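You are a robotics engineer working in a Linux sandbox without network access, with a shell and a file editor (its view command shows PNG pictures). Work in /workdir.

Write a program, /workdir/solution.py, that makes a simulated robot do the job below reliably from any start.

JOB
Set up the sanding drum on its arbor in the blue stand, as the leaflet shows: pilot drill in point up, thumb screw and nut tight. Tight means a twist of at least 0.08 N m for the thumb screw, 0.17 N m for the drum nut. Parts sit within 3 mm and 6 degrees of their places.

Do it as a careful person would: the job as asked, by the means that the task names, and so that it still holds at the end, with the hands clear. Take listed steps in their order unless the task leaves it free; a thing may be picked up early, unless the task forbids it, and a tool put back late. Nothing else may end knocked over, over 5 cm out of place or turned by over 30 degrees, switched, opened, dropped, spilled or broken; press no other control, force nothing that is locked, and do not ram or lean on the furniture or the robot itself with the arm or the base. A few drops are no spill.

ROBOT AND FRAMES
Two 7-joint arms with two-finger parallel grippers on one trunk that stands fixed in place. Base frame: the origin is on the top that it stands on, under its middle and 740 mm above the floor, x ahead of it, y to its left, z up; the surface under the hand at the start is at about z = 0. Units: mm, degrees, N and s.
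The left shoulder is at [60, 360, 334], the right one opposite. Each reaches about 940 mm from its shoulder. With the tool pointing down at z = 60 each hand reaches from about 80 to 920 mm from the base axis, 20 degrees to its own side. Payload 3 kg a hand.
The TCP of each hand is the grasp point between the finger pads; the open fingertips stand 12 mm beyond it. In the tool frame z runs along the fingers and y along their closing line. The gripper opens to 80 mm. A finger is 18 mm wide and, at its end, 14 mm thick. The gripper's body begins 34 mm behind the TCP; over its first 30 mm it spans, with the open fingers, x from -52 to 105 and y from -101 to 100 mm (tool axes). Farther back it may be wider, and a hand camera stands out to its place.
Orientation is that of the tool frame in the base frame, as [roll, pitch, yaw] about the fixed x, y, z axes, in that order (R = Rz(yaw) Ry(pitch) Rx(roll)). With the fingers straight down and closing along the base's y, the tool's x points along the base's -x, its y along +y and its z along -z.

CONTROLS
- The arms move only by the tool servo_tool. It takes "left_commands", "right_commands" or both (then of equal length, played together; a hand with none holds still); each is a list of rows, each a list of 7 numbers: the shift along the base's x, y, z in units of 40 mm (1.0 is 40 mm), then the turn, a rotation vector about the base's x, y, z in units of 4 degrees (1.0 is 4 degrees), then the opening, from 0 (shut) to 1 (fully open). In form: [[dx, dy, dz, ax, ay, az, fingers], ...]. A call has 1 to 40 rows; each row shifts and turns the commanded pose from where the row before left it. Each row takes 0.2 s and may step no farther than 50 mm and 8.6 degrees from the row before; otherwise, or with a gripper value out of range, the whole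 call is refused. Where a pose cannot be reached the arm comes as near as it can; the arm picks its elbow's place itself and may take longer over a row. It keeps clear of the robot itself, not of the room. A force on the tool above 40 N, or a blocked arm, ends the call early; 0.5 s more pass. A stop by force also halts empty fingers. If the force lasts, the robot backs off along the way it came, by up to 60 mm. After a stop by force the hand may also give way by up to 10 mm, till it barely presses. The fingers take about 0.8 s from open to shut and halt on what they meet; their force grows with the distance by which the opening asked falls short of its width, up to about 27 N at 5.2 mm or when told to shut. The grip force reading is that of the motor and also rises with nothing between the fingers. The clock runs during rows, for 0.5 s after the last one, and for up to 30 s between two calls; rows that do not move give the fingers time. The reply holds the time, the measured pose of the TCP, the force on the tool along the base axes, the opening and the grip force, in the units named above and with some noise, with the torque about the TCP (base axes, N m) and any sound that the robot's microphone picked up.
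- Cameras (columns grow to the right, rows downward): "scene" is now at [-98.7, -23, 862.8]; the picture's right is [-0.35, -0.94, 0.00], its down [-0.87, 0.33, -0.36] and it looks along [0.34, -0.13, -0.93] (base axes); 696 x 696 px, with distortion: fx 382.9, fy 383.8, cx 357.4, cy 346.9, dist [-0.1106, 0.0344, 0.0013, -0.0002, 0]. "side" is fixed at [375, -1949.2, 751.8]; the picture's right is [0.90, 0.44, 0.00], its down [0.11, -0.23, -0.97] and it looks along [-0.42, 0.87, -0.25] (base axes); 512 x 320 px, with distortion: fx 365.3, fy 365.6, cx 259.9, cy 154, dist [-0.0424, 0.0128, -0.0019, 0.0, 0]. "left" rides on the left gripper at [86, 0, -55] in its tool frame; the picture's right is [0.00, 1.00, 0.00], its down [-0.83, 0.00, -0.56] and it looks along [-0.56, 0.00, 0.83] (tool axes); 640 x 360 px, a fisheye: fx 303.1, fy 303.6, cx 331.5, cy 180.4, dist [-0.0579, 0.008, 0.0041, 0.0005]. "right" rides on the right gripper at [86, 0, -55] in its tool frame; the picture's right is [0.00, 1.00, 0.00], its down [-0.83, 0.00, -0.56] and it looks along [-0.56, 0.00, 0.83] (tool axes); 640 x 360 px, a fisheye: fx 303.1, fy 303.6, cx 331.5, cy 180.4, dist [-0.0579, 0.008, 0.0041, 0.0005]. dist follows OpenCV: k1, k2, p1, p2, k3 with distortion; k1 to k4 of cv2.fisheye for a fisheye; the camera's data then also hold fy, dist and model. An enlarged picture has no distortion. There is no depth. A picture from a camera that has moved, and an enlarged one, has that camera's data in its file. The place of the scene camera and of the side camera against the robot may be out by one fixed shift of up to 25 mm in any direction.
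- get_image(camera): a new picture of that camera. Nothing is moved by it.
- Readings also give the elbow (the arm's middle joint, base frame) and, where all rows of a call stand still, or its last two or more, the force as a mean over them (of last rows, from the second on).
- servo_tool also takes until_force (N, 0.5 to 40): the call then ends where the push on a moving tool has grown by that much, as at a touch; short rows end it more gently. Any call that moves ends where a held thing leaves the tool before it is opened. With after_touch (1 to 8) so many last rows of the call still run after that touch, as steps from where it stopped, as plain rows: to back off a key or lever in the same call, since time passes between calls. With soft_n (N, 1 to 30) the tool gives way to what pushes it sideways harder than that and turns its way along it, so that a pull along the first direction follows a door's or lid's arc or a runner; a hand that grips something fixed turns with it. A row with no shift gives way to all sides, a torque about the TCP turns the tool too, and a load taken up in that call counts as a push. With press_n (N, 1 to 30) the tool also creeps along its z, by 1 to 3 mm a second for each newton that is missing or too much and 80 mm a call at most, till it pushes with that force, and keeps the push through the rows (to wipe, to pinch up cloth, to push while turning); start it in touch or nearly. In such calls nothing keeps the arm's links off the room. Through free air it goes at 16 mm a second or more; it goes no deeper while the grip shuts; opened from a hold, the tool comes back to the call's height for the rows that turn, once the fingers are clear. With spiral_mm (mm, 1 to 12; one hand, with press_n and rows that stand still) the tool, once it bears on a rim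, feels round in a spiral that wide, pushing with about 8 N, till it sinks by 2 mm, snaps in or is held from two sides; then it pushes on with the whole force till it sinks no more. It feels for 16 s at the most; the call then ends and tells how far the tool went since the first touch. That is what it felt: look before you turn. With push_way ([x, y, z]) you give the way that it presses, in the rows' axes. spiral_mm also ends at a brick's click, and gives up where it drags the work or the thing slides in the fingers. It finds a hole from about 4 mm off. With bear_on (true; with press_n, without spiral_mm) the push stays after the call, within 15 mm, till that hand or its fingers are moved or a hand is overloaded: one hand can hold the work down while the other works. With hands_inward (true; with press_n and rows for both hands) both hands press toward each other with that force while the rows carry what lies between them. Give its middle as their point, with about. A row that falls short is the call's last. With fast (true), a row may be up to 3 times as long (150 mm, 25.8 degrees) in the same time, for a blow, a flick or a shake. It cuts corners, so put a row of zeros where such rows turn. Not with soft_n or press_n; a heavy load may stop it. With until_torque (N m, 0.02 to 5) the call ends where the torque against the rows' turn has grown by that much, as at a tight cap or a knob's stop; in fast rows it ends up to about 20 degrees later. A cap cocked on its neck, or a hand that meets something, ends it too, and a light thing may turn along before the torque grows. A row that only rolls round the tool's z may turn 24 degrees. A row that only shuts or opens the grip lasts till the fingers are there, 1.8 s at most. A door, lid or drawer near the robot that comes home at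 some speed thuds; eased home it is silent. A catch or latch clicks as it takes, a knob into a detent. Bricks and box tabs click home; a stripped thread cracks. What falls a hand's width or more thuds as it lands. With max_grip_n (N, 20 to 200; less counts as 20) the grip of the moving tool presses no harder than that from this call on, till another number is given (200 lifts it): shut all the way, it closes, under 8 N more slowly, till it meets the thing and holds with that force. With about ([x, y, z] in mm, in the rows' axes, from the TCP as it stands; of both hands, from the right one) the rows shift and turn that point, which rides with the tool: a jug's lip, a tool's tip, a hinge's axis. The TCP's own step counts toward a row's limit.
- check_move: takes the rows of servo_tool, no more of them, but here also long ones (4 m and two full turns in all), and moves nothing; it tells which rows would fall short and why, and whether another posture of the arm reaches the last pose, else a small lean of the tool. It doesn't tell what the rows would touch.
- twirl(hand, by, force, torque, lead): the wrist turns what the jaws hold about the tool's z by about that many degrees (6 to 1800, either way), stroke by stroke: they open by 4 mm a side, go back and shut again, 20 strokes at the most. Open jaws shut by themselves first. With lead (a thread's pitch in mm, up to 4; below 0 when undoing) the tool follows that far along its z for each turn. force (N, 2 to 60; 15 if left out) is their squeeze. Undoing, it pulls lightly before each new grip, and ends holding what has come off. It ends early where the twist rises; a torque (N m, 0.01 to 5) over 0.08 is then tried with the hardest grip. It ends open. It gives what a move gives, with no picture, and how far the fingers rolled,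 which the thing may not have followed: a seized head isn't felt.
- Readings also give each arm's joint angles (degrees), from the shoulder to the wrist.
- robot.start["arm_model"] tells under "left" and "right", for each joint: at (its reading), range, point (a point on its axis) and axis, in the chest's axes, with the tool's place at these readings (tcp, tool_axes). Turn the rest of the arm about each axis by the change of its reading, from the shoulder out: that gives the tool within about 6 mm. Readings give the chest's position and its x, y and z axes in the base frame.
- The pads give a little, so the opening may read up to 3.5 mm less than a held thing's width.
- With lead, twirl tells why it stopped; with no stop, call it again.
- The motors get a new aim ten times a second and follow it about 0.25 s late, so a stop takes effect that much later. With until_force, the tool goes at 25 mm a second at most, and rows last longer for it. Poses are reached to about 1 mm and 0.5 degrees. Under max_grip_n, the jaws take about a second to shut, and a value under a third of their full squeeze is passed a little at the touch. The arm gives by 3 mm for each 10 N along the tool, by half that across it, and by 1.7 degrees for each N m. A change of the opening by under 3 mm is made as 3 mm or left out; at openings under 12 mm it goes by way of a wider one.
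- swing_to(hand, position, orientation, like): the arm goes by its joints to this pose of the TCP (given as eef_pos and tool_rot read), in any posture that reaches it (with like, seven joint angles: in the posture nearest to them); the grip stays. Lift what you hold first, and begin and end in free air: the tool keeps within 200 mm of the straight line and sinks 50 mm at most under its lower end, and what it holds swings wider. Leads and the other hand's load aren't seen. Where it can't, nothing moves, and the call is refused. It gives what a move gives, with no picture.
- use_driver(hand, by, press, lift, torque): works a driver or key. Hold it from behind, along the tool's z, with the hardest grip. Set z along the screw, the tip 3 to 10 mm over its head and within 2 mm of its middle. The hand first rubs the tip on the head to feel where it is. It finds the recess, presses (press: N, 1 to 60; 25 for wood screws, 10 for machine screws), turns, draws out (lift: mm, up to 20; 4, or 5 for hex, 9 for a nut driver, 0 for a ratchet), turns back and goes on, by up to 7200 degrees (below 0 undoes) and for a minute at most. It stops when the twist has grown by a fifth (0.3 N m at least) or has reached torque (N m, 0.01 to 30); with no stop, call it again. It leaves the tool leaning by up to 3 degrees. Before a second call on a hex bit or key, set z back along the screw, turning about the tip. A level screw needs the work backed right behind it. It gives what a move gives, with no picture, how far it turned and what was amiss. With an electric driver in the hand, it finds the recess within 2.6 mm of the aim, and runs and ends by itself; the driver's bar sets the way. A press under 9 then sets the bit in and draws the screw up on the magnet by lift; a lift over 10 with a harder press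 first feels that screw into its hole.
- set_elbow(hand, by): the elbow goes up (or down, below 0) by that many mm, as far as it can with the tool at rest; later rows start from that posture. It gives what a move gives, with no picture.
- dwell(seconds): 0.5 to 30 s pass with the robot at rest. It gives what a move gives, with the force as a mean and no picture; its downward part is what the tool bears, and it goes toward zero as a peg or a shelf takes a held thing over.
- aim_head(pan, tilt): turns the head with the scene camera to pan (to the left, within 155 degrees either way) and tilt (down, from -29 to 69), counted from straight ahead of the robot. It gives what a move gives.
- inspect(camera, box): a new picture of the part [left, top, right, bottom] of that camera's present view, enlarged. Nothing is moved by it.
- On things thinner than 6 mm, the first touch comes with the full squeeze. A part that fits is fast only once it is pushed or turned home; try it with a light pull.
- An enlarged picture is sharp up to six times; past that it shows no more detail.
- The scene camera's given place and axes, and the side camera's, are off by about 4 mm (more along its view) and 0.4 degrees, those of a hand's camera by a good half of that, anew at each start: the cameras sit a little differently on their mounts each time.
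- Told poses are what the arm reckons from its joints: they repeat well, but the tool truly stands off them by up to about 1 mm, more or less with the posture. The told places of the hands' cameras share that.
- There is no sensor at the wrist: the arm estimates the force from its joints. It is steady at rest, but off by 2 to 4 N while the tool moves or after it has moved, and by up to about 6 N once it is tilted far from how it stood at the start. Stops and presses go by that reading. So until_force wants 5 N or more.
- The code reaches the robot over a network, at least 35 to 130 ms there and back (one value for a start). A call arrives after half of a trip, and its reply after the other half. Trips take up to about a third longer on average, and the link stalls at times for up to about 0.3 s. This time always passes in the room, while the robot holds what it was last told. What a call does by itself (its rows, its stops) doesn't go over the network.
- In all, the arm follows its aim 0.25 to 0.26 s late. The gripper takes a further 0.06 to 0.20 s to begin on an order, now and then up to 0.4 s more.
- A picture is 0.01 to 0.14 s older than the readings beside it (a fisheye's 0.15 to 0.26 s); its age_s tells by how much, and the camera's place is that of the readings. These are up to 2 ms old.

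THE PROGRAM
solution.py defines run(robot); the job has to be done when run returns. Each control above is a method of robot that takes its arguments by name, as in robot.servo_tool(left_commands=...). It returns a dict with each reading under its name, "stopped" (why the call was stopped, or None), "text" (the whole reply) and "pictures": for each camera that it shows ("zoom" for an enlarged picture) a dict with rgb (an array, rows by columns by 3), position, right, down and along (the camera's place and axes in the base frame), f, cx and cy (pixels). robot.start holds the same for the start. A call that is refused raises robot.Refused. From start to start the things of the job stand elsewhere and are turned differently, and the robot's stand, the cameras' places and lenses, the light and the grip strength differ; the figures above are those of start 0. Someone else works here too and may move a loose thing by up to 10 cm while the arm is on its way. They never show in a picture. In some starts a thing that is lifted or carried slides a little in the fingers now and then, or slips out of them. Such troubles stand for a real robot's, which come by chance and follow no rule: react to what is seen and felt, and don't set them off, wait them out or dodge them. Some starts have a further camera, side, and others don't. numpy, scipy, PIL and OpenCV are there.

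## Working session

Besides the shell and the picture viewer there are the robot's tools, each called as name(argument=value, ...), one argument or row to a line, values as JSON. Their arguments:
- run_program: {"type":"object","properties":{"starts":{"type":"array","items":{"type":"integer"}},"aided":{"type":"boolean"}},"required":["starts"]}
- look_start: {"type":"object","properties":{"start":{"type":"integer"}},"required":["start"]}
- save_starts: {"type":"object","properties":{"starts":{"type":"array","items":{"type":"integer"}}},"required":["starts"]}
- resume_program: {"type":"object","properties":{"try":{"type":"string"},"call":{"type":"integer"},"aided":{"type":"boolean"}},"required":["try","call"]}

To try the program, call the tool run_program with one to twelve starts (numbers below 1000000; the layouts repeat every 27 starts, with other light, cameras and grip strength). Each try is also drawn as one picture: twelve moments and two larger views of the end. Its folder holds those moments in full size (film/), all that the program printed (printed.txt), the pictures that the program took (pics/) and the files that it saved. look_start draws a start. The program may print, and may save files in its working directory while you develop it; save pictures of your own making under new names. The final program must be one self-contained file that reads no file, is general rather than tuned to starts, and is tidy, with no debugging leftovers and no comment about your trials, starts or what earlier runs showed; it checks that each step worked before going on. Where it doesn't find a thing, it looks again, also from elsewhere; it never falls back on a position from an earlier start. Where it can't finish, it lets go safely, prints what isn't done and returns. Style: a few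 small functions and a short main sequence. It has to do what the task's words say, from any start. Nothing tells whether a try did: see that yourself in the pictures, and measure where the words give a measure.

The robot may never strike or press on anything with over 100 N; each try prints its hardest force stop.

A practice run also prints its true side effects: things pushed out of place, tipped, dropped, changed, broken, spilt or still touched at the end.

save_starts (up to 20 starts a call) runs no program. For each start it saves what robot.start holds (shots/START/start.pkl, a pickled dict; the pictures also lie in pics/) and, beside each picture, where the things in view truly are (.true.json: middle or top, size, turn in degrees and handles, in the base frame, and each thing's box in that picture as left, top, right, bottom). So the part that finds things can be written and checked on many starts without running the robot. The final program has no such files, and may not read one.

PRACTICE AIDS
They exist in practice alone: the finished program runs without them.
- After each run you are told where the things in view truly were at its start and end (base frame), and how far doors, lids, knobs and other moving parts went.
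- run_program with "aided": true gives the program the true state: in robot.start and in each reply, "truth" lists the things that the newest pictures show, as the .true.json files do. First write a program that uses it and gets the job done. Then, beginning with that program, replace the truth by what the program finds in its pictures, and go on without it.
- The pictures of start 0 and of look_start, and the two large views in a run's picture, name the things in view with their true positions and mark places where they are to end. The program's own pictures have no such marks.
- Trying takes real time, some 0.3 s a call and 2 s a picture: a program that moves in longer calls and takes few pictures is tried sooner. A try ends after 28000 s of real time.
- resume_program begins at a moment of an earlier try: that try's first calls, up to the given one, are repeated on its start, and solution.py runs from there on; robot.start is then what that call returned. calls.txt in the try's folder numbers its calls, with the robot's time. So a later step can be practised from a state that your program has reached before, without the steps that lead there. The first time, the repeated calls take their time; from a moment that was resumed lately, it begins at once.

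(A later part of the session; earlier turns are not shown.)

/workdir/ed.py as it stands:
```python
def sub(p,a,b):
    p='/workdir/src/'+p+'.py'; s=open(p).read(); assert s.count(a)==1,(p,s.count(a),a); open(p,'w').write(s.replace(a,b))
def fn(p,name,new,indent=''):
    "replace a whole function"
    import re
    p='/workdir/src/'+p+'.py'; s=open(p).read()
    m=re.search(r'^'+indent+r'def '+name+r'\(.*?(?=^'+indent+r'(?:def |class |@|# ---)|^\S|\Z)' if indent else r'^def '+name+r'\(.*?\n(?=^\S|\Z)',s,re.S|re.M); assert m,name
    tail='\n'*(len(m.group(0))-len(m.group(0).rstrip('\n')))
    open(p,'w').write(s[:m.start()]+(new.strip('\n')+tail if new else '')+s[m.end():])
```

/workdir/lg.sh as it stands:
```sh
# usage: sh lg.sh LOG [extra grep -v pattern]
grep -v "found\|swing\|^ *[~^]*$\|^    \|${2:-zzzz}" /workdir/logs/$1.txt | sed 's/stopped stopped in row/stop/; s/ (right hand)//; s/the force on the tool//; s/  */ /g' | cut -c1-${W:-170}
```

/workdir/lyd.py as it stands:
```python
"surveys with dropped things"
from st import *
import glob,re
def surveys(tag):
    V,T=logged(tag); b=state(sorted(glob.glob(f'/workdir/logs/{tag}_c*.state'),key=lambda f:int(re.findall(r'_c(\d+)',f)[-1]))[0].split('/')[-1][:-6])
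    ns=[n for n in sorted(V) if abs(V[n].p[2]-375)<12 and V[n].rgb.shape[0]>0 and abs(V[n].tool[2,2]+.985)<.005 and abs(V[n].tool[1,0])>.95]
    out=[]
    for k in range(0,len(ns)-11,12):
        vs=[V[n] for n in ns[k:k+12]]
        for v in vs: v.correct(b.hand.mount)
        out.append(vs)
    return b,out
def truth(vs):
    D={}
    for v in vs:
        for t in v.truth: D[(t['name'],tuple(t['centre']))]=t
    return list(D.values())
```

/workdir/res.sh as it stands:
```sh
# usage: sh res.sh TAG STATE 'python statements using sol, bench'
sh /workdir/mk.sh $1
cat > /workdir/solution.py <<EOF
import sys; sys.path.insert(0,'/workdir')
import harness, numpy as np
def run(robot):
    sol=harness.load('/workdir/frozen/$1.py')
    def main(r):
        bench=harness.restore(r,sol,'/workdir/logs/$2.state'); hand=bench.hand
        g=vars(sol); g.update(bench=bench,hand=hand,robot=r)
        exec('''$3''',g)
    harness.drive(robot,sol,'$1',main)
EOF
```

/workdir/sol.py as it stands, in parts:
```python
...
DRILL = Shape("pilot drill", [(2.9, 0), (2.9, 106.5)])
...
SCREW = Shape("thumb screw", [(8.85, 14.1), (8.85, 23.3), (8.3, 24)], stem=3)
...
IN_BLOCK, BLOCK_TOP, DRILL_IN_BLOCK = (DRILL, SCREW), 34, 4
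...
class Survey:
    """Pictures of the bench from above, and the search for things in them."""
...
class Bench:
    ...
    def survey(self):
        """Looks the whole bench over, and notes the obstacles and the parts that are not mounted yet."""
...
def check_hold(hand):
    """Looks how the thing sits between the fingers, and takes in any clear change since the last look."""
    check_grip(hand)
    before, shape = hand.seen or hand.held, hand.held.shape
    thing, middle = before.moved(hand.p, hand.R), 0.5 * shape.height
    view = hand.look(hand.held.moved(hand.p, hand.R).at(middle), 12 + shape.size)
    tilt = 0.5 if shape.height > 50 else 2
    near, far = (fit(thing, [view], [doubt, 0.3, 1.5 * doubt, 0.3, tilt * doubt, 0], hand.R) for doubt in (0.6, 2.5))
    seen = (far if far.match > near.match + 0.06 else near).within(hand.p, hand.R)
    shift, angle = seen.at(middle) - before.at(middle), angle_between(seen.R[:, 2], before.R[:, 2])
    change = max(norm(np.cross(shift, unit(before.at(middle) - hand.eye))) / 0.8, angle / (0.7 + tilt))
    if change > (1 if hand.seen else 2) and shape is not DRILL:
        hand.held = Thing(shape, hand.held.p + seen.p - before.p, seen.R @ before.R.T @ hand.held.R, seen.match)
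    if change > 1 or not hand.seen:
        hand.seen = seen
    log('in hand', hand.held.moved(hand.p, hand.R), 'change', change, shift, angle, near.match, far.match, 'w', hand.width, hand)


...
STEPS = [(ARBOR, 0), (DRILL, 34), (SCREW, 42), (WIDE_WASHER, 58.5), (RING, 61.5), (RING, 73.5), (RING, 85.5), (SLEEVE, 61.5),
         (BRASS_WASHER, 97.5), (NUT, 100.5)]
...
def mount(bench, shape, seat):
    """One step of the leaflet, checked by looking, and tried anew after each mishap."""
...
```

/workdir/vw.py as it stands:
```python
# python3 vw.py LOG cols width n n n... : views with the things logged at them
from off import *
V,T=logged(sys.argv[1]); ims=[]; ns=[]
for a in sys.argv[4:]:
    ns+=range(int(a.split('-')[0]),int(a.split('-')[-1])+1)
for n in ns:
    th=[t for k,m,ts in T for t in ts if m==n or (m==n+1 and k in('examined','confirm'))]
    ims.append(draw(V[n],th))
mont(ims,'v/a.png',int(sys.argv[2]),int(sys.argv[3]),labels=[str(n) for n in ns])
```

```bash
cd /workdir && W=150 sh lg.sh f1_x169 'stroke' | sed 's/ F \[.*//' | head -90
```

```text
295s c21 v11 STEP mount sanding arbor 0
331s c25 v13 examined <arbor [245.7 -41.7 8. ] t80.9 m0.46 y-8 err[0.5 0.5 0.7] T(t82 y-9)>
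331s c25 v13 rescue sanding arbor 9.52 80.95 0.00 [-73.08 0. 14.64]
340s c28 v14 last look <arbor [245.9 -41.5 8. ] t80.9 m0.47 y-8 err[0.7 0.8 0.7] T(t82 y-9)> 1.03 [0.17 0.25 0. ]
348s c33 v14 short 0.15
349s c34 v14 gripped 15.40 [-73.32 0. 14.8 ]
349s c35 v15 in hand <arbor [245.8 -41.4 8. ] t80.9 m0.47 y-8 err[ 0.6 -0.2 0.7] T(t82 y-11)> change 0.30 [ 0.5 -0.04 -0.09] 0.36 0.42 0.46 w 15.40 TR
361s c40 v16 in hand <arbor [193.1 -32.5 49.5] t0.4 m0.47 err[-0.2 -0.4 0.5] T(t1 y-111)> change 0.90 [-0.33 -0.2 -0.61] 0.33 0.49 0.49 w 15.40 TRUE[-
369s c45 v16 stop 8: changed by as much as [192.4 -28.8 76. ]
369s c45 v16 slid 4.25
372s c47 v16 put down <arbor [192. -32. 4.] t0.0 m0.00 err[ 0. -2. 4.] T(t0 y-111)>
379s c51 v18 examined <arbor [192.3 -30. 0.1] t0.1 m0.66 err[ 0.2 -0. 0.1] T(t0 y-111)>
381s c53 v19 hole 0.05 -72.00 <arbor [191.6 -29.8 0. ] t0.0 m0.43 err[-0.4 0.2 0. ] T(t0 y-111)>
386s c55 v20 hole 0.44 -110.00 <arbor [192.4 -29.4 0. ] t0.0 m0.45 err[0.4 0.6 0. ] T(t0 y-111)>
386s c55 v20 plan sanding arbor 0.14 0.00
391s c58 v21 last look <arbor [192.2 -29.8 0. ] t0.0 m0.65 err[0.2 0.2 0. ] T(t0 y-111)> 0.98 [0.02 0.26 0. ]
398s c63 v21 short -0.80
400s c64 v21 gripped 15.40 [ -0.2 0. 101.2]
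400s c65 v22 in hand <arbor [191.8 -29.7 -0. ] t0.0 m0.65 err[-0.2 0.3 -0. ] T(t0 y-111)> change 0.22 [ 0.05 -0.09 -0.03] 0.27 0.54 0.55 w 15.40 TRUE[
402s c66 v22 place risks 0.00 0 5
408s c70 v23 in hand <arbor [364.1 -85.1 99. ] t0.3 m0.65 err[ 0.3 -0.1 -0. ] T(t0 y-91)> change 0.26 [-0.21 -0.01 -0.07] 0.14 0.52 0.52 w 15.40 TRUE[
408s c71 v24 holder <stand [ 355.3 -134.9 0. ] t0.0 m0.42> [ 0.1 -0.09 0. ]
418s c77 v24 slid 1.90
427s c83 v26 confirm <arbor [ 354.9 -135. 55.4] t0.0 m0.62 err[-0.1 0.1 0.4] T(t0 y-91)> [ 0.12 -0.23 0.39]
431s c85 v27 hole 0.45 -90.84 <arbor [ 354.9 -135. 55.4] t0.0 m0.43 err[-0.1 0. 0.4] T(t0 y-91)>
431s c85 v27 STEP mount pilot drill 34
448s c93 v29 examined <drill [106.4 108.9 3.4] t88.7 m0.70 y-176 err[0.6 0. 1.6] T(t90 y94)>
448s c93 v29 halves [0.11 0.61]
448s c93 v29 rescue pilot drill 50.00 120.00 -0.00 [-22.44 -0. 1.36]
472s c98 v30 last look <drill [106.1 109. 2.9] t90.0 m0.66 y-176 err[ 0.3 0.2 -0.1] T(t90 y94)> 0.99 [-0.29 0.1 0. ]
479s c103 v30 stop 8: changed by as much as [ 88.3 107.6 15.1]
479s c103 v30 short -0.20
482s c105 v30 gripped 4.90 [-22.31 0. 2.29]
482s c106 v31 in hand <drill [106.3 109. 2.9] t90.0 m0.66 y-176 err[ 0.4 0.3 -0.1] T(t90 y94)> change 0.26 [ 0.67 0.09 -0.59] 0.14 0.69 0.72 w 4.90 TR
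498s c114 v31 laid down <drill [173.8 18. 2.9] t90.0 m0.00 y-70 err[ 1.6 -0.6 -0.1] T(t90 y-160)>
508s c120 v33 examined <drill [172.5 18.8 3.1] t90.1 m0.73 y-70 err[0.2 0. 0. ] T(t90 y-160)>
508s c120 v33 halves [0.12 0.56]
508s c120 v33 rescue pilot drill 5.72 65.00 -0.00 [-50.34 0. 36.91]
522s c123 v34 last look <drill [172.8 18.1 2.9] t90.0 m0.52 y-70 err[ 0.5 -0.6 -0.1] T(t90 y-160)> 0.72 [ 0.27 -0.61 0. ]
528s c128 v34 stop 8: changed by as much as [193.4 -39.2 14.9]
528s c128 v34 short -0.18
531s c130 v34 gripped 4.90 [-50.05 0. 37.58]
531s c131 v35 in hand <drill [172.9 18.5 2.9] t90.0 m0.52 y-70 err[-0.6 -0.3 -0.1] T(t90 y-160)> change 1.96 [-0.51 -0.24 -1.57] 0.75 0.38 0.40 w 4.90
542s c136 v36 in hand <drill [305.2 58.7 52.8] t0.5 m0.52 err[-0.2 -0. -0.2] T(t1 y84)> change 1.30 [0.69 0.54 0.59] 0.07 0.44 0.47 w 4.90 TRUE[-0.1 0
550s c141 v36 slid 2.75
554s c143 v36 put down <drill [305. 59.3 8. ] t0.0 m0.00 err[-0. -0.7 4. ] T(t0 y84)>
564s c149 v38 examined <drill [306. 59.6 4. ] t0.4 m0.40 err[ 0.8 -0.1 0. ] T(t0 y84)>
564s c149 v38 plan pilot drill 0.00 0.00
569s c152 v39 last look <drill [305.7 60.3 4. ] t0.4 m0.44 err[0.5 0.6 0. ] T(t0 y84)> 1.09 [-0.29 0.68 -0. ]
577s c157 v39 short -0.00
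578s c158 v39 gripped 5.40 [ 0.54 0. 91. ]
578s c159 v40 in hand <drill [305.4 59.9 4. ] t0.4 m0.44 err[0.2 0.2 0. ] T(t0 y84)> change 1.75 [ 0.32 -0.24 1.69] 0.02 0.34 0.36 w 5.40 TRUE[ 0.5 0.
581s c160 v40 place risks 0.00 30 29
588s c164 v41 in hand <drill [ 399.9 -159.9 183. ] t0.3 m0.44 err[ 0.6 -0. 0. ] T(t1 y-46)> change 1.35 [-0.52 0.26 -0.99] 0.11 0.62 0.62 w 5.40 TRUE[
588s c165 v42 holder <spindle [ 355. -135.1 55. ] t0.0 m0.54 err[ 0. -0.1 0. ] T(t0 y-91)> [ 0.07 -0.17 0. ]
600s c171 v42 slid 1.60
610s c177 v44 confirm <drill [ 355.3 -134.9 89. ] t0.1 m0.34 err[0.4 0.2 0. ] T(t0 y-46)> [0.39 0.06 0. ]
610s c177 v44 STEP mount thumb screw 42
620s c183 v46 examined <screw [232.1 22.3 8.7] t89.3 m0.52 y9 err[-0.1 0.3 -0.2] T(t90 y100)>
620s c183 v46 rescue thumb screw 9.89 80.00 -0.00 [-22.65 -0. 9. ]
633s c186 v47 last look <screw [231.5 22.4 8.8] t90.0 m0.31 y9 err[-0.6 0.3 -0.2] T(t90 y100)> 0.60 [-0.46 0. 0. ]
641s c191 v47 short 0.42
642s c192 v47 gripped 17.00 [-22.89 0. 9.33]
642s c193 v48 in hand <screw [231. 23.4 11.8] t91.4 m0.02 y10 err[-1.2 1.4 2.5] T(t90 y100)> change 3.69 [-1.06 -1.16 -2.53] 1.36 0.02 0.05 w 17.00 TR
653s c198 v49 in hand <screw [308.1 10.3 71.3] t0.2 m0.68 err[-0.9 0.3 -0.7] T(t1 y89)> change 3.34 [0.4 0.88 2.71] 0.10 0.68 0.72 w 17.00 TRUE[-10.9 
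661s c203 v49 stop 10: changed by as much as [300.5 7. 46.7]
661s c203 v49 slid 3.00
664s c205 v49 put down <screw [305.4 10. 26. ] t0.0 m0.00 err[ 0.4 -0. 4. ] T(t0 y88)>
671s c209 v51 examined <screw [305.4 9.9 22. ] t0.4 m0.75 err[0.3 0. 0. ] T(t0 y88)>
671s c209 v51 plan thumb screw 5.23 0.00
683s c212 v52 last look <screw [305.3 9.9 22. ] t0.4 m0.53 err[ 0.3 -0. 0. ] T(t0 y88)> 0.70 [-0.04 -0.06 0. ]
690s c217 v52 short 0.69
692s c218 v52 gripped 17.00 [-0.18 0. 27.2 ]
692s c219 v53 in hand <screw [305. 9.8 22. ] t0.4 m0.53 err[-0.1 -0.1 -0. ] T(t0 y89)> change 0.22 [ 0.21 -0.17 -0.18] 0.61 0.43 0.44 w 17.00 TRUE[-0.
694s c220 v53 place risks 0.07 280 5
702s c224 v54 in hand <screw [ 354.2 -163.6 96.6] t90.2 m0.53 y-91 err[ 0. -0.6 -0.4] T(t90 y179)> change 0.49 [0.27 0.17 0.24] 0.15 0.53 0.53 w 17.00
702s c225 v55 holder <hole [ 354.8 -135. 96.9] t90.0 m0.51 y-91 err[-0.2 0. -0.1] T(t0 y-90)> [-0.18 0. -0.07]
710s c231 v55 stop 9: changed by as much as [ 354.1 -168.8 97.3]
710s c231 v55 slid 1.14
1032s c347 v57 confirm <screw [ 355.1 -138.5 97.1] t89.6 m0.67 y-91 err[-0.2 0.5 0.2] T(t90 y179)> [-0.13 0.17 0.54]
1032s c347 v57 FINAL [arbor[355.0, -135.0, 110.0] drill[356.0, -135.0, 144.0] washer[432.0, 137.0, 14.0] ring[480.0, -93.0, 6.0] ring[333.0, -344.0, 6
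1032s c347 v57 END real 1057 cpu 177
```

```bash
cd /workdir
cat > /tmp/e.py <<'EOF'
from ed import *
sub('e_handling','''    if change > (1 if hand.seen else 2) and shape is not DRILL:''','''    if seen.match < 0.15:
        return
    if change > (1 if hand.seen else 2) and shape is not DRILL:''')
EOF
PYTHONPATH=. python3 /tmp/e.py; cat > rsc.sh <<'EOF'
# usage: sh rsc.sh TAG LAYOUT NSTEPS : resume driver for the d2 drop experiments
sh /workdir/res.sh $1 d2_$2_c43 "bench.homes={t.shape:t.p for t in bench.loose if t.shape in IN_BLOCK}; hand.opening=50; bench.survey()
screw_home=lambda *a:True; ih=is_home; is_home=lambda t,p,h:t.shape is SCREW or ih(t,p,h)
for shape,seat in STEPS[:$3]: mount(bench,shape,seat)"
EOF
python3 vw.py f1_x169 4 380 45-49 34-36; sh rsc.sh f2 0 3
```

```text
(no output)
```

View /workdir/v/a.png

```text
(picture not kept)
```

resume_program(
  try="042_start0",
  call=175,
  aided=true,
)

```text
start 0: the program ran to its end; ended at 828 s after 263 calls; force stops 2, the hardest at 40 N; side effects: none; picture: runs/045_start0/film.png
truly, at the start (base frame, mm): sanding arbor middle [303.0, -89.0, 55.0], turned -177.0 degrees; pilot drill middle [305.0, 60.0, 59.0], turned 90.0 degrees; wide washer middle [394.0, 79.0, 2.0], turned 88.0 degrees; rubber ring middle [296.0, -218.0, 6.0], turned 103.0 degrees; rubber ring middle [267.0, -367.0, 6.0], turned -67.0 degrees; rubber ring middle [440.0, -320.0, 6.0], turned -71.0 degrees; sanding sleeve middle [197.0, -221.0, 18.0], turned -137.0 degrees; brass washer middle [159.0, 123.0, 2.0], turned -140.0 degrees; thumb screw middle [305.0, 10.0, 34.0], turned 90.0 degrees; drum nut middle [411.0, -397.0, 6.0], turned 86.0 degrees; leaflet middle [595.0, -138.0, 133.0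], turned -94.0 degrees; spur plate middle [442.0, 290.0, 14.0], turned -90.0 degrees
truly, at the end (base frame, mm): sanding arbor middle [355.0, -135.0, 110.0], turned -93.0 degrees; pilot drill middle [355.0, -135.0, 144.0], turned -44.0 degrees; wide washer middle [394.0, 79.0, 2.0], turned 88.0 degrees; rubber ring middle [296.0, -218.0, 6.0], turned 103.0 degrees; rubber ring middle [156.0, -11.0, 6.0], turned 54.0 degrees; rubber ring middle [440.0, -320.0, 6.0], turned -71.0 degrees; sanding sleeve middle [228.0, 148.0, 18.0], turned -127.0 degrees; brass washer middle [159.0, 123.0, 2.0], turned -140.0 degrees; thumb screw middle [354.0, -154.0, 97.0], turned -3.0 degrees; drum nut middle [181.0, 21.0, 6.0], turned 131.0 degrees; leaflet middle [595.0, -138.0, 133.0], turned -94.0 degrees; pin link middle [265.0, 760.0, 29.0], turned -90.0 degrees
/workdir/logs/f2_x280
```

```bash
cd /workdir && cat > ll.sh <<'EOF'
# usage: sh ll.sh [skip]: the key lines of the newest log
f=$(ls -t /workdir/logs/*.txt | head -1); basename $f
grep "STEP\|examined\|rescue\|gripped\|down\|PRINT\|twisted\|slid\|Error\|File\|confirm\|halves" $f | sed 's/ F \[.*//; s/  */ /g' | cut -d' ' -f1,3- | cut -c1-${W:-110} | tail -n +${1:-1}
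EOF
sh ll.sh
```

```text
f2_x280.txt
333s v11 STEP mount sanding arbor 0
371s v13 examined <arbor [ 497.7 -411.3 0.8] t0.1 m0.65 err[-0.3 -0.4 0.8] T(t0 y-147)>
393s v15 gripped 15.40 [ -0.19 0. 102.6 ]
410s v18 slid 29.50
412s v18 twisted 5 24.20
417s v18 twisted -5 1.60
426s v20 confirm <arbor [ 354.8 -134. 54.9] t0.0 m0.60 err[-0.2 1. -0.1] T(t0 y-93)> [-0.76 -0.01 -0.09]
431s v21 STEP mount pilot drill 34
441s v23 examined <drill [169.6 77.4 3.1] t90.0 m0.68 y-22 err[-0.6 0.4 0.1] T(t90 y-112)>
441s v23 halves [0.15 0.8 ]
441s v23 rescue pilot drill 11.37 80.00 0.17 [-86.14 -15.63 26.24]
464s v24 gripped 4.80 [-87.16 0. 26.03]
484s v26 slid 1.78
488s v26 put down <drill [305.1 60.2 8. ] t0.0 m0.00 err[ 0.1 -0.8 4. ] T(t0 y117)>
495s v28 examined <drill [304.6 60.6 4. ] t0.2 m0.38 err[-0.3 -0.2 0. ] T(t0 y117)>
511s v29 gripped 5.50 [-0.36 0. 91.2 ]
534s v32 slid 1.70
543s v34 confirm <drill [ 355.8 -135.8 89. ] t0.4 m0.33 err[ 0.6 -1.5 0. ] T(t0 y-52)> [ 1.07 -1.87 0. ]
543s v34 STEP mount thumb screw 42
553s v36 examined <screw [232.5 94.6 23.8] t179.6 m0.57 y-15 err[-0.5 0.6 -0.2] T(t180 y125)>
553s v36 rescue thumb screw 113.40 169.87 -0.01 [-2.11 0.07 -8.81]
577s v37 gripped 16.90 [-2.51 0. -9.03]
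593s v38 laid down <screw [245.4 76.3 2.7] t66.0 m0.00 y-179 err[18.4 -0.9 -4.4] T(t180 y28)>
600s v40 examined <screw [220.2 91.9 0.7] t51.7 m0.28 y-102 err[ 2.2 5.7 -3.9] T(t180 y28)>
600s v40 rescue thumb screw 8.27 61.73 -0.00 [-20.26 0. 13.89]
620s v41 gripped 16.40 [-20.88 0. 13.54]
636s v43 slid 11.29
653s v43 twisted None 10.28
670s v43 laid down <screw [244.4 82. 2.7] t66.0 m0.00 y-160 err[ 7.1 1.2 -4.4] T(t180 y-28)>
675s v45 examined <screw [227.5 76.9 24.3] t179.5 m0.59 y120 err[0.5 0. 0.3] T(t180 y-28)>
675s v45 rescue thumb screw 100.78 154.92 0.01 [-4.06 -0.19 -8.01]
704s v46 gripped 16.90 [-3.9 0. -8.63]
721s v47 laid down <screw [245.4 75.8 2.7] t66.0 m0.00 y179 err[-12.6 -1.1 0.6] T(t64 y-114)>
727s v49 examined <screw [256.7 76.4 2.5] t61.6 m0.53 y-179 err[-0.9 -0.7 1.2] T(t64 y-114)>
727s v49 rescue thumb screw 7.92 61.63 0.00 [-20.24 0. 13.93]
750s v50 gripped 16.90 [-19.75 0. 14.08]
767s v52 slid 6.06
770s v52 put down <screw [305. 10.2 26. ] t0.0 m0.00 err[1. 0.2 4. ] T(t0 y-109)>
777s v54 examined <screw [304.2 10.3 22. ] t0.3 m0.63 err[0.2 0.3 0. ] T(t0 y-109)>
794s v55 gripped 16.90 [ 0.02 0. 27. ]
814s v58 slid 3.15
828s v60 confirm <screw [ 354.4 -141.4 96.9] t89.9 m0.64 y-92 err[-0.1 0.6 -0.1] T(t90 y-3)> [ 0.1 -0.11 4.45]
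```

```bash
cd /workdir && wc -l src/*.py && cat src/a_*.py
```

```text
  219 src/a_base.py
  227 src/b_shapes.py
  194 src/c_survey.py
  251 src/d_bench.py
  345 src/e_handling.py
  338 src/f_steps.py
 1574 total
"""Set up the sanding drum on its arbor in the blue stand. Lengths in mm, angles in degrees, base frame."""
import warnings
from contextlib import suppress
from copy import copy
from dataclasses import dataclass, field
from itertools import cycle, product

import cv2
import numpy as np
from scipy.ndimage import gaussian_filter1d, maximum_filter, minimum_filter
from scipy.spatial import cKDTree
from scipy.spatial.transform import Rotation

warnings.filterwarnings("ignore", "Gimbal lock")

X, Y, Z = np.eye(3)
SHOULDER = np.array([60.0, -360.0, 0.0])
UPPER_ARM, FOREARM, FULL_OPENING = 326.6, 392.8, 80.0


class Failed(Exception):
    """A step did not work."""


def log(*a): pass


# ---------------------------------------------------------------- geometry

def norm(v):
    return np.linalg.norm(v, axis=-1)


def unit(v):
    return v / norm(v)[..., None]


def wrap(angle, period=360):
    return (angle + period / 2) % period - period / 2


def turn(axis, angle):
    return Rotation.from_rotvec(np.asarray(axis) * angle, degrees=True).as_matrix()


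def rotvec(matrix):
    return Rotation.from_matrix(matrix).as_rotvec(degrees=True)


def down(yaw, lean=0):
    """Fingers down, camera behind them as seen along yaw; lean swings the fingers toward the camera's side."""
    return turn(Z, yaw) @ np.diag([-1.0, 1, -1]) @ turn(Y, lean)


def bearing(v):
    return np.degrees(np.arctan2(v[1], v[0]))


def angle_between(a, b):
    return np.degrees(np.arccos(np.clip(unit(a) @ unit(b), -1, 1)))


def at_height(p, z):
    return np.array([p[0], p[1], z], float)


# ---------------------------------------------------------------- the working hand and its camera

class View:
    """An enlarged picture with its pinhole camera."""

    def __init__(self, picture, tool, mount):
        self.tool, self.f, self.middle = tool, picture["f"], np.array([picture["cx"], picture["cy"]])
        self.told_origin = np.array(picture["position"], float)
        self.told_axes = Rotation.from_matrix(np.array([picture[k] for k in ("right", "down", "along")]).T).as_matrix()
        self.rgb, self.fields = np.asarray(picture["rgb"], np.uint8), {}
        self.correct(mount)
        log('view', self)

    def correct(self, mount):
        """mount: the shift and the turn of the camera on its mount, in the tool's axes."""
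        self.origin = self.told_origin + self.tool @ mount[:3]
        self.axes = turn(self.tool @ mount[3:], 1) @ self.told_axes

    def edges(self, blur, power):
        if power not in self.fields:
            self.fields[power] = edge_field(self.rgb, power)
        return cv2.GaussianBlur(self.fields[power], (0, 0), max(blur, 0.3))

    def pixels(self, points):
        p = (points - self.origin) @ self.axes
        return self.middle + self.f * p[..., :2] / np.maximum(p[..., 2:], 1)

    def shows(self, points, margin=2):
        uv = self.pixels(points)
        return ((uv > margin) & (uv < np.array(self.rgb.shape[1::-1]) - 1 - margin)).all(-1)


class Hand:
    """The right hand: p, R and width are its latest readings, held is what it holds, in the tool's frame."""

    def __init__(self, robot):
        self.robot, self.opening, self.mount = robot, FULL_OPENING, np.zeros(6)
        self.held = self.seen = None
        self.note(robot.dwell(seconds=0.5))
        self.lens = robot.get_image(camera="right")["pictures"]["right"]
        self.eye = (np.array(self.lens["position"]) - self.p) @ self.R
        self.eye_axes = self.R.T @ np.array([self.lens[k] for k in ("right", "down", "along")]).T

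    def note(self, reply):
        self.p, self.R = pose_in(reply, "right")
        self.width, self.torque, self.joints = reply["right_grip_width"], np.array(reply["right_ft_torque"]), reply["right_joint angles"]
        log('reply', reply)
        return reply["stopped"]

    def play(self, steps, rest=2, start=None, **options):
        """Runs through poses and openings, and stands for so many rows; tells why it was stopped, if it was."""
        rows, pose = [], start or (self.p, self.R)
        for step in (*steps, *[None] * rest):
            if np.isscalar(step):
                self.opening = min(step, FULL_OPENING)
            before, pose = pose, step if isinstance(step, tuple) else pose
            rows += rows_through([before, pose], self.opening)
        for first in range(0, len(rows), 40):
            stopped = self.note(self.robot.servo_tool(right_commands=rows[first:first + 40], **options))
            if stopped:
                log('stopped', stopped[:75], self.p)
                return stopped

    def move(self, p, R=None, step=40, **options):
        return self.play(line((self.p, self.R), (p, self.R if R is None else R), step), **options)

    def is_at(self, p, R, slack):
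        return norm(self.p - p) < slack and norm(rotvec(R @ self.R.T)) < slack

    def settle(self, p, R):
        """Makes up for the joints' friction with a few small corrections."""
        for _ in range(4):
            if not self.is_at(p, R, 0.3):
                self.move(p, R, step=15)
        if not self.is_at(p, R, 1.5):
            raise Failed("the arm does not reach its aim")

    def feel_to(self, p, R=None, force=8):
        """Goes slowly straight to p, or till it touches something; tells how far short it ended."""
        way = unit(p - self.p + 1e-6)
        near = p - way * min(8, norm(p - self.p))
        R = self.R if R is None else R
        self.play(line((self.p, self.R), (near, R), 4) + line((near, R), (p, R), 2), until_force=force)
        return (p - self.p) @ way

    def grip(self, opening, force=200):
        self.play([opening], max_grip_n=force)

    def enlarge(self, middle, corners):
        """An enlarged picture of a box, whose corners are given in focal lengths from its middle pixel."""
        size = np.tile(self.lens["rgb"].shape[1::-1], 2)
        box = np.clip(np.tile(middle, 2) + self.lens["f"] * np.array(corners), 0, size)
        picture = self.robot.inspect(camera="right", box=[int(x) for x in box])["pictures"]["zoom"]
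        return View(picture, self.R, self.mount)

    def look(self, point, radius):
        """An enlarged picture of what lies within the radius of the point."""
        p, lens = ((point - self.p) @ self.R - self.eye) @ self.eye_axes, self.lens
        matrix = np.array([[lens["f"], 0, lens["cx"]], [0, lens["fy"], lens["cy"]], [0, 0, 1]])
        middle = cv2.fisheye.distortPoints((p[:2] / p[2]).reshape(1, 1, 2), matrix, np.array(lens["dist"], float))[0, 0]
        half = np.clip(radius / norm(p), 0.17, 0.5)
        middle = np.clip(middle, half * lens["f"], np.array(lens["rgb"].shape[1::-1]) - half * lens["f"])
        return self.enlarge(middle, [-half, -half, half, half])


def pose_in(reply, side):
    return np.array(reply[side + "_eef_pos"], float), Rotation.from_euler("xyz", reply[side + "_tool_rot"], degrees=True).as_matrix()


def line(start, end, step=40, angle=8):
    """Poses along the straight way from one pose to another."""
    (p0, R0), (p1, R1) = start, end
    w = rotvec(R1 @ R0.T)
    n = int(max(norm(p1 - p0) / step, norm(w) / angle)) + 1
    return [(p0 + (p1 - p0) * k / n, turn(w, k / n) @ R0) for k in range(1, n + 1)]


def through(corners, step=40):
    return [pose for start, end in zip(corners, corners[1:]) for pose in line(start, end, step, min(step / 4, 8))]


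def rows_through(poses, opening):
    return [np.r_[(p1 - p0) / 40, rotvec(R1 @ R0.T) / 4, opening / FULL_OPENING].tolist() for (p0, R0), (p1, R1) in zip(poses, poses[1:])]


def swing(robot, side, p, R, like):
    angles = Rotation.from_matrix(R).as_euler("xyz", degrees=True)
    return robot.swing_to(hand=side, position=p.tolist(), orientation=angles.tolist(), like=[float(x) for x in like])


def posture(p, R):
    """For a pose of the tool, with the elbow upright: the wrist's place, the forearm's direction and the joint angles.

    Where both forearm and fingers are steep the arm swivels its elbow, and the wrist hangs as if the forearm were less steep."""
    flange, fingers = p - 207 * R[:, 2] - at_height(SHOULDER, 334), R[:, 2]
    slope, steepest = unit(flange - 270 * Z), np.interp(-fingers[2], (0.2, 0.6), (125, 55))
    for _ in range(3):
        back = unit(fingers * (slope @ fingers) - slope)
        wrist = flange + 88 * back
        outward, span = unit(wrist * [1, 1, 0]), norm(wrist)
        cosines = (span ** 2 + np.array([-1, 1]) * (FOREARM ** 2 - UPPER_ARM ** 2)) / (2 * span) / [UPPER_ARM, FOREARM]
        rise, fall = np.degrees(np.arccos(np.clip(cosines, -1, 1)) + np.array([1, -1]) * np.arcsin(wrist[2] / span)) + [14.6, 12.1]
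        forearm, slope = (outward * np.cos(angle) - Z * np.sin(angle) for angle in np.radians([fall, min(fall, steepest)]))
    roll = bearing([fingers @ unit(slope * slope[2] - Z), fingers @ [-outward[1], outward[0], 0]])
    joints = [bearing(wrist), 90 - rise, 0, rise + fall, roll, angle_between(slope, fingers), wrap(45 - bearing(back @ R)) - 45]
    return wrist + at_height(SHOULDER, 334), forearm, joints


def strain(joints):
    """Nought where the arm is at ease, more toward the limits of its joints, and infinite beyond them."""
    *_, elbow, roll, bend, spin = joints
    excess = max((elbow - 164) / 6.5, (70 - elbow) / 22, (abs(roll) - 110) / 30, (20 - bend) / 12, (abs(spin + 45) - 115) / 30, 0)
    return 3 * excess if excess < 1 else np.inf
```

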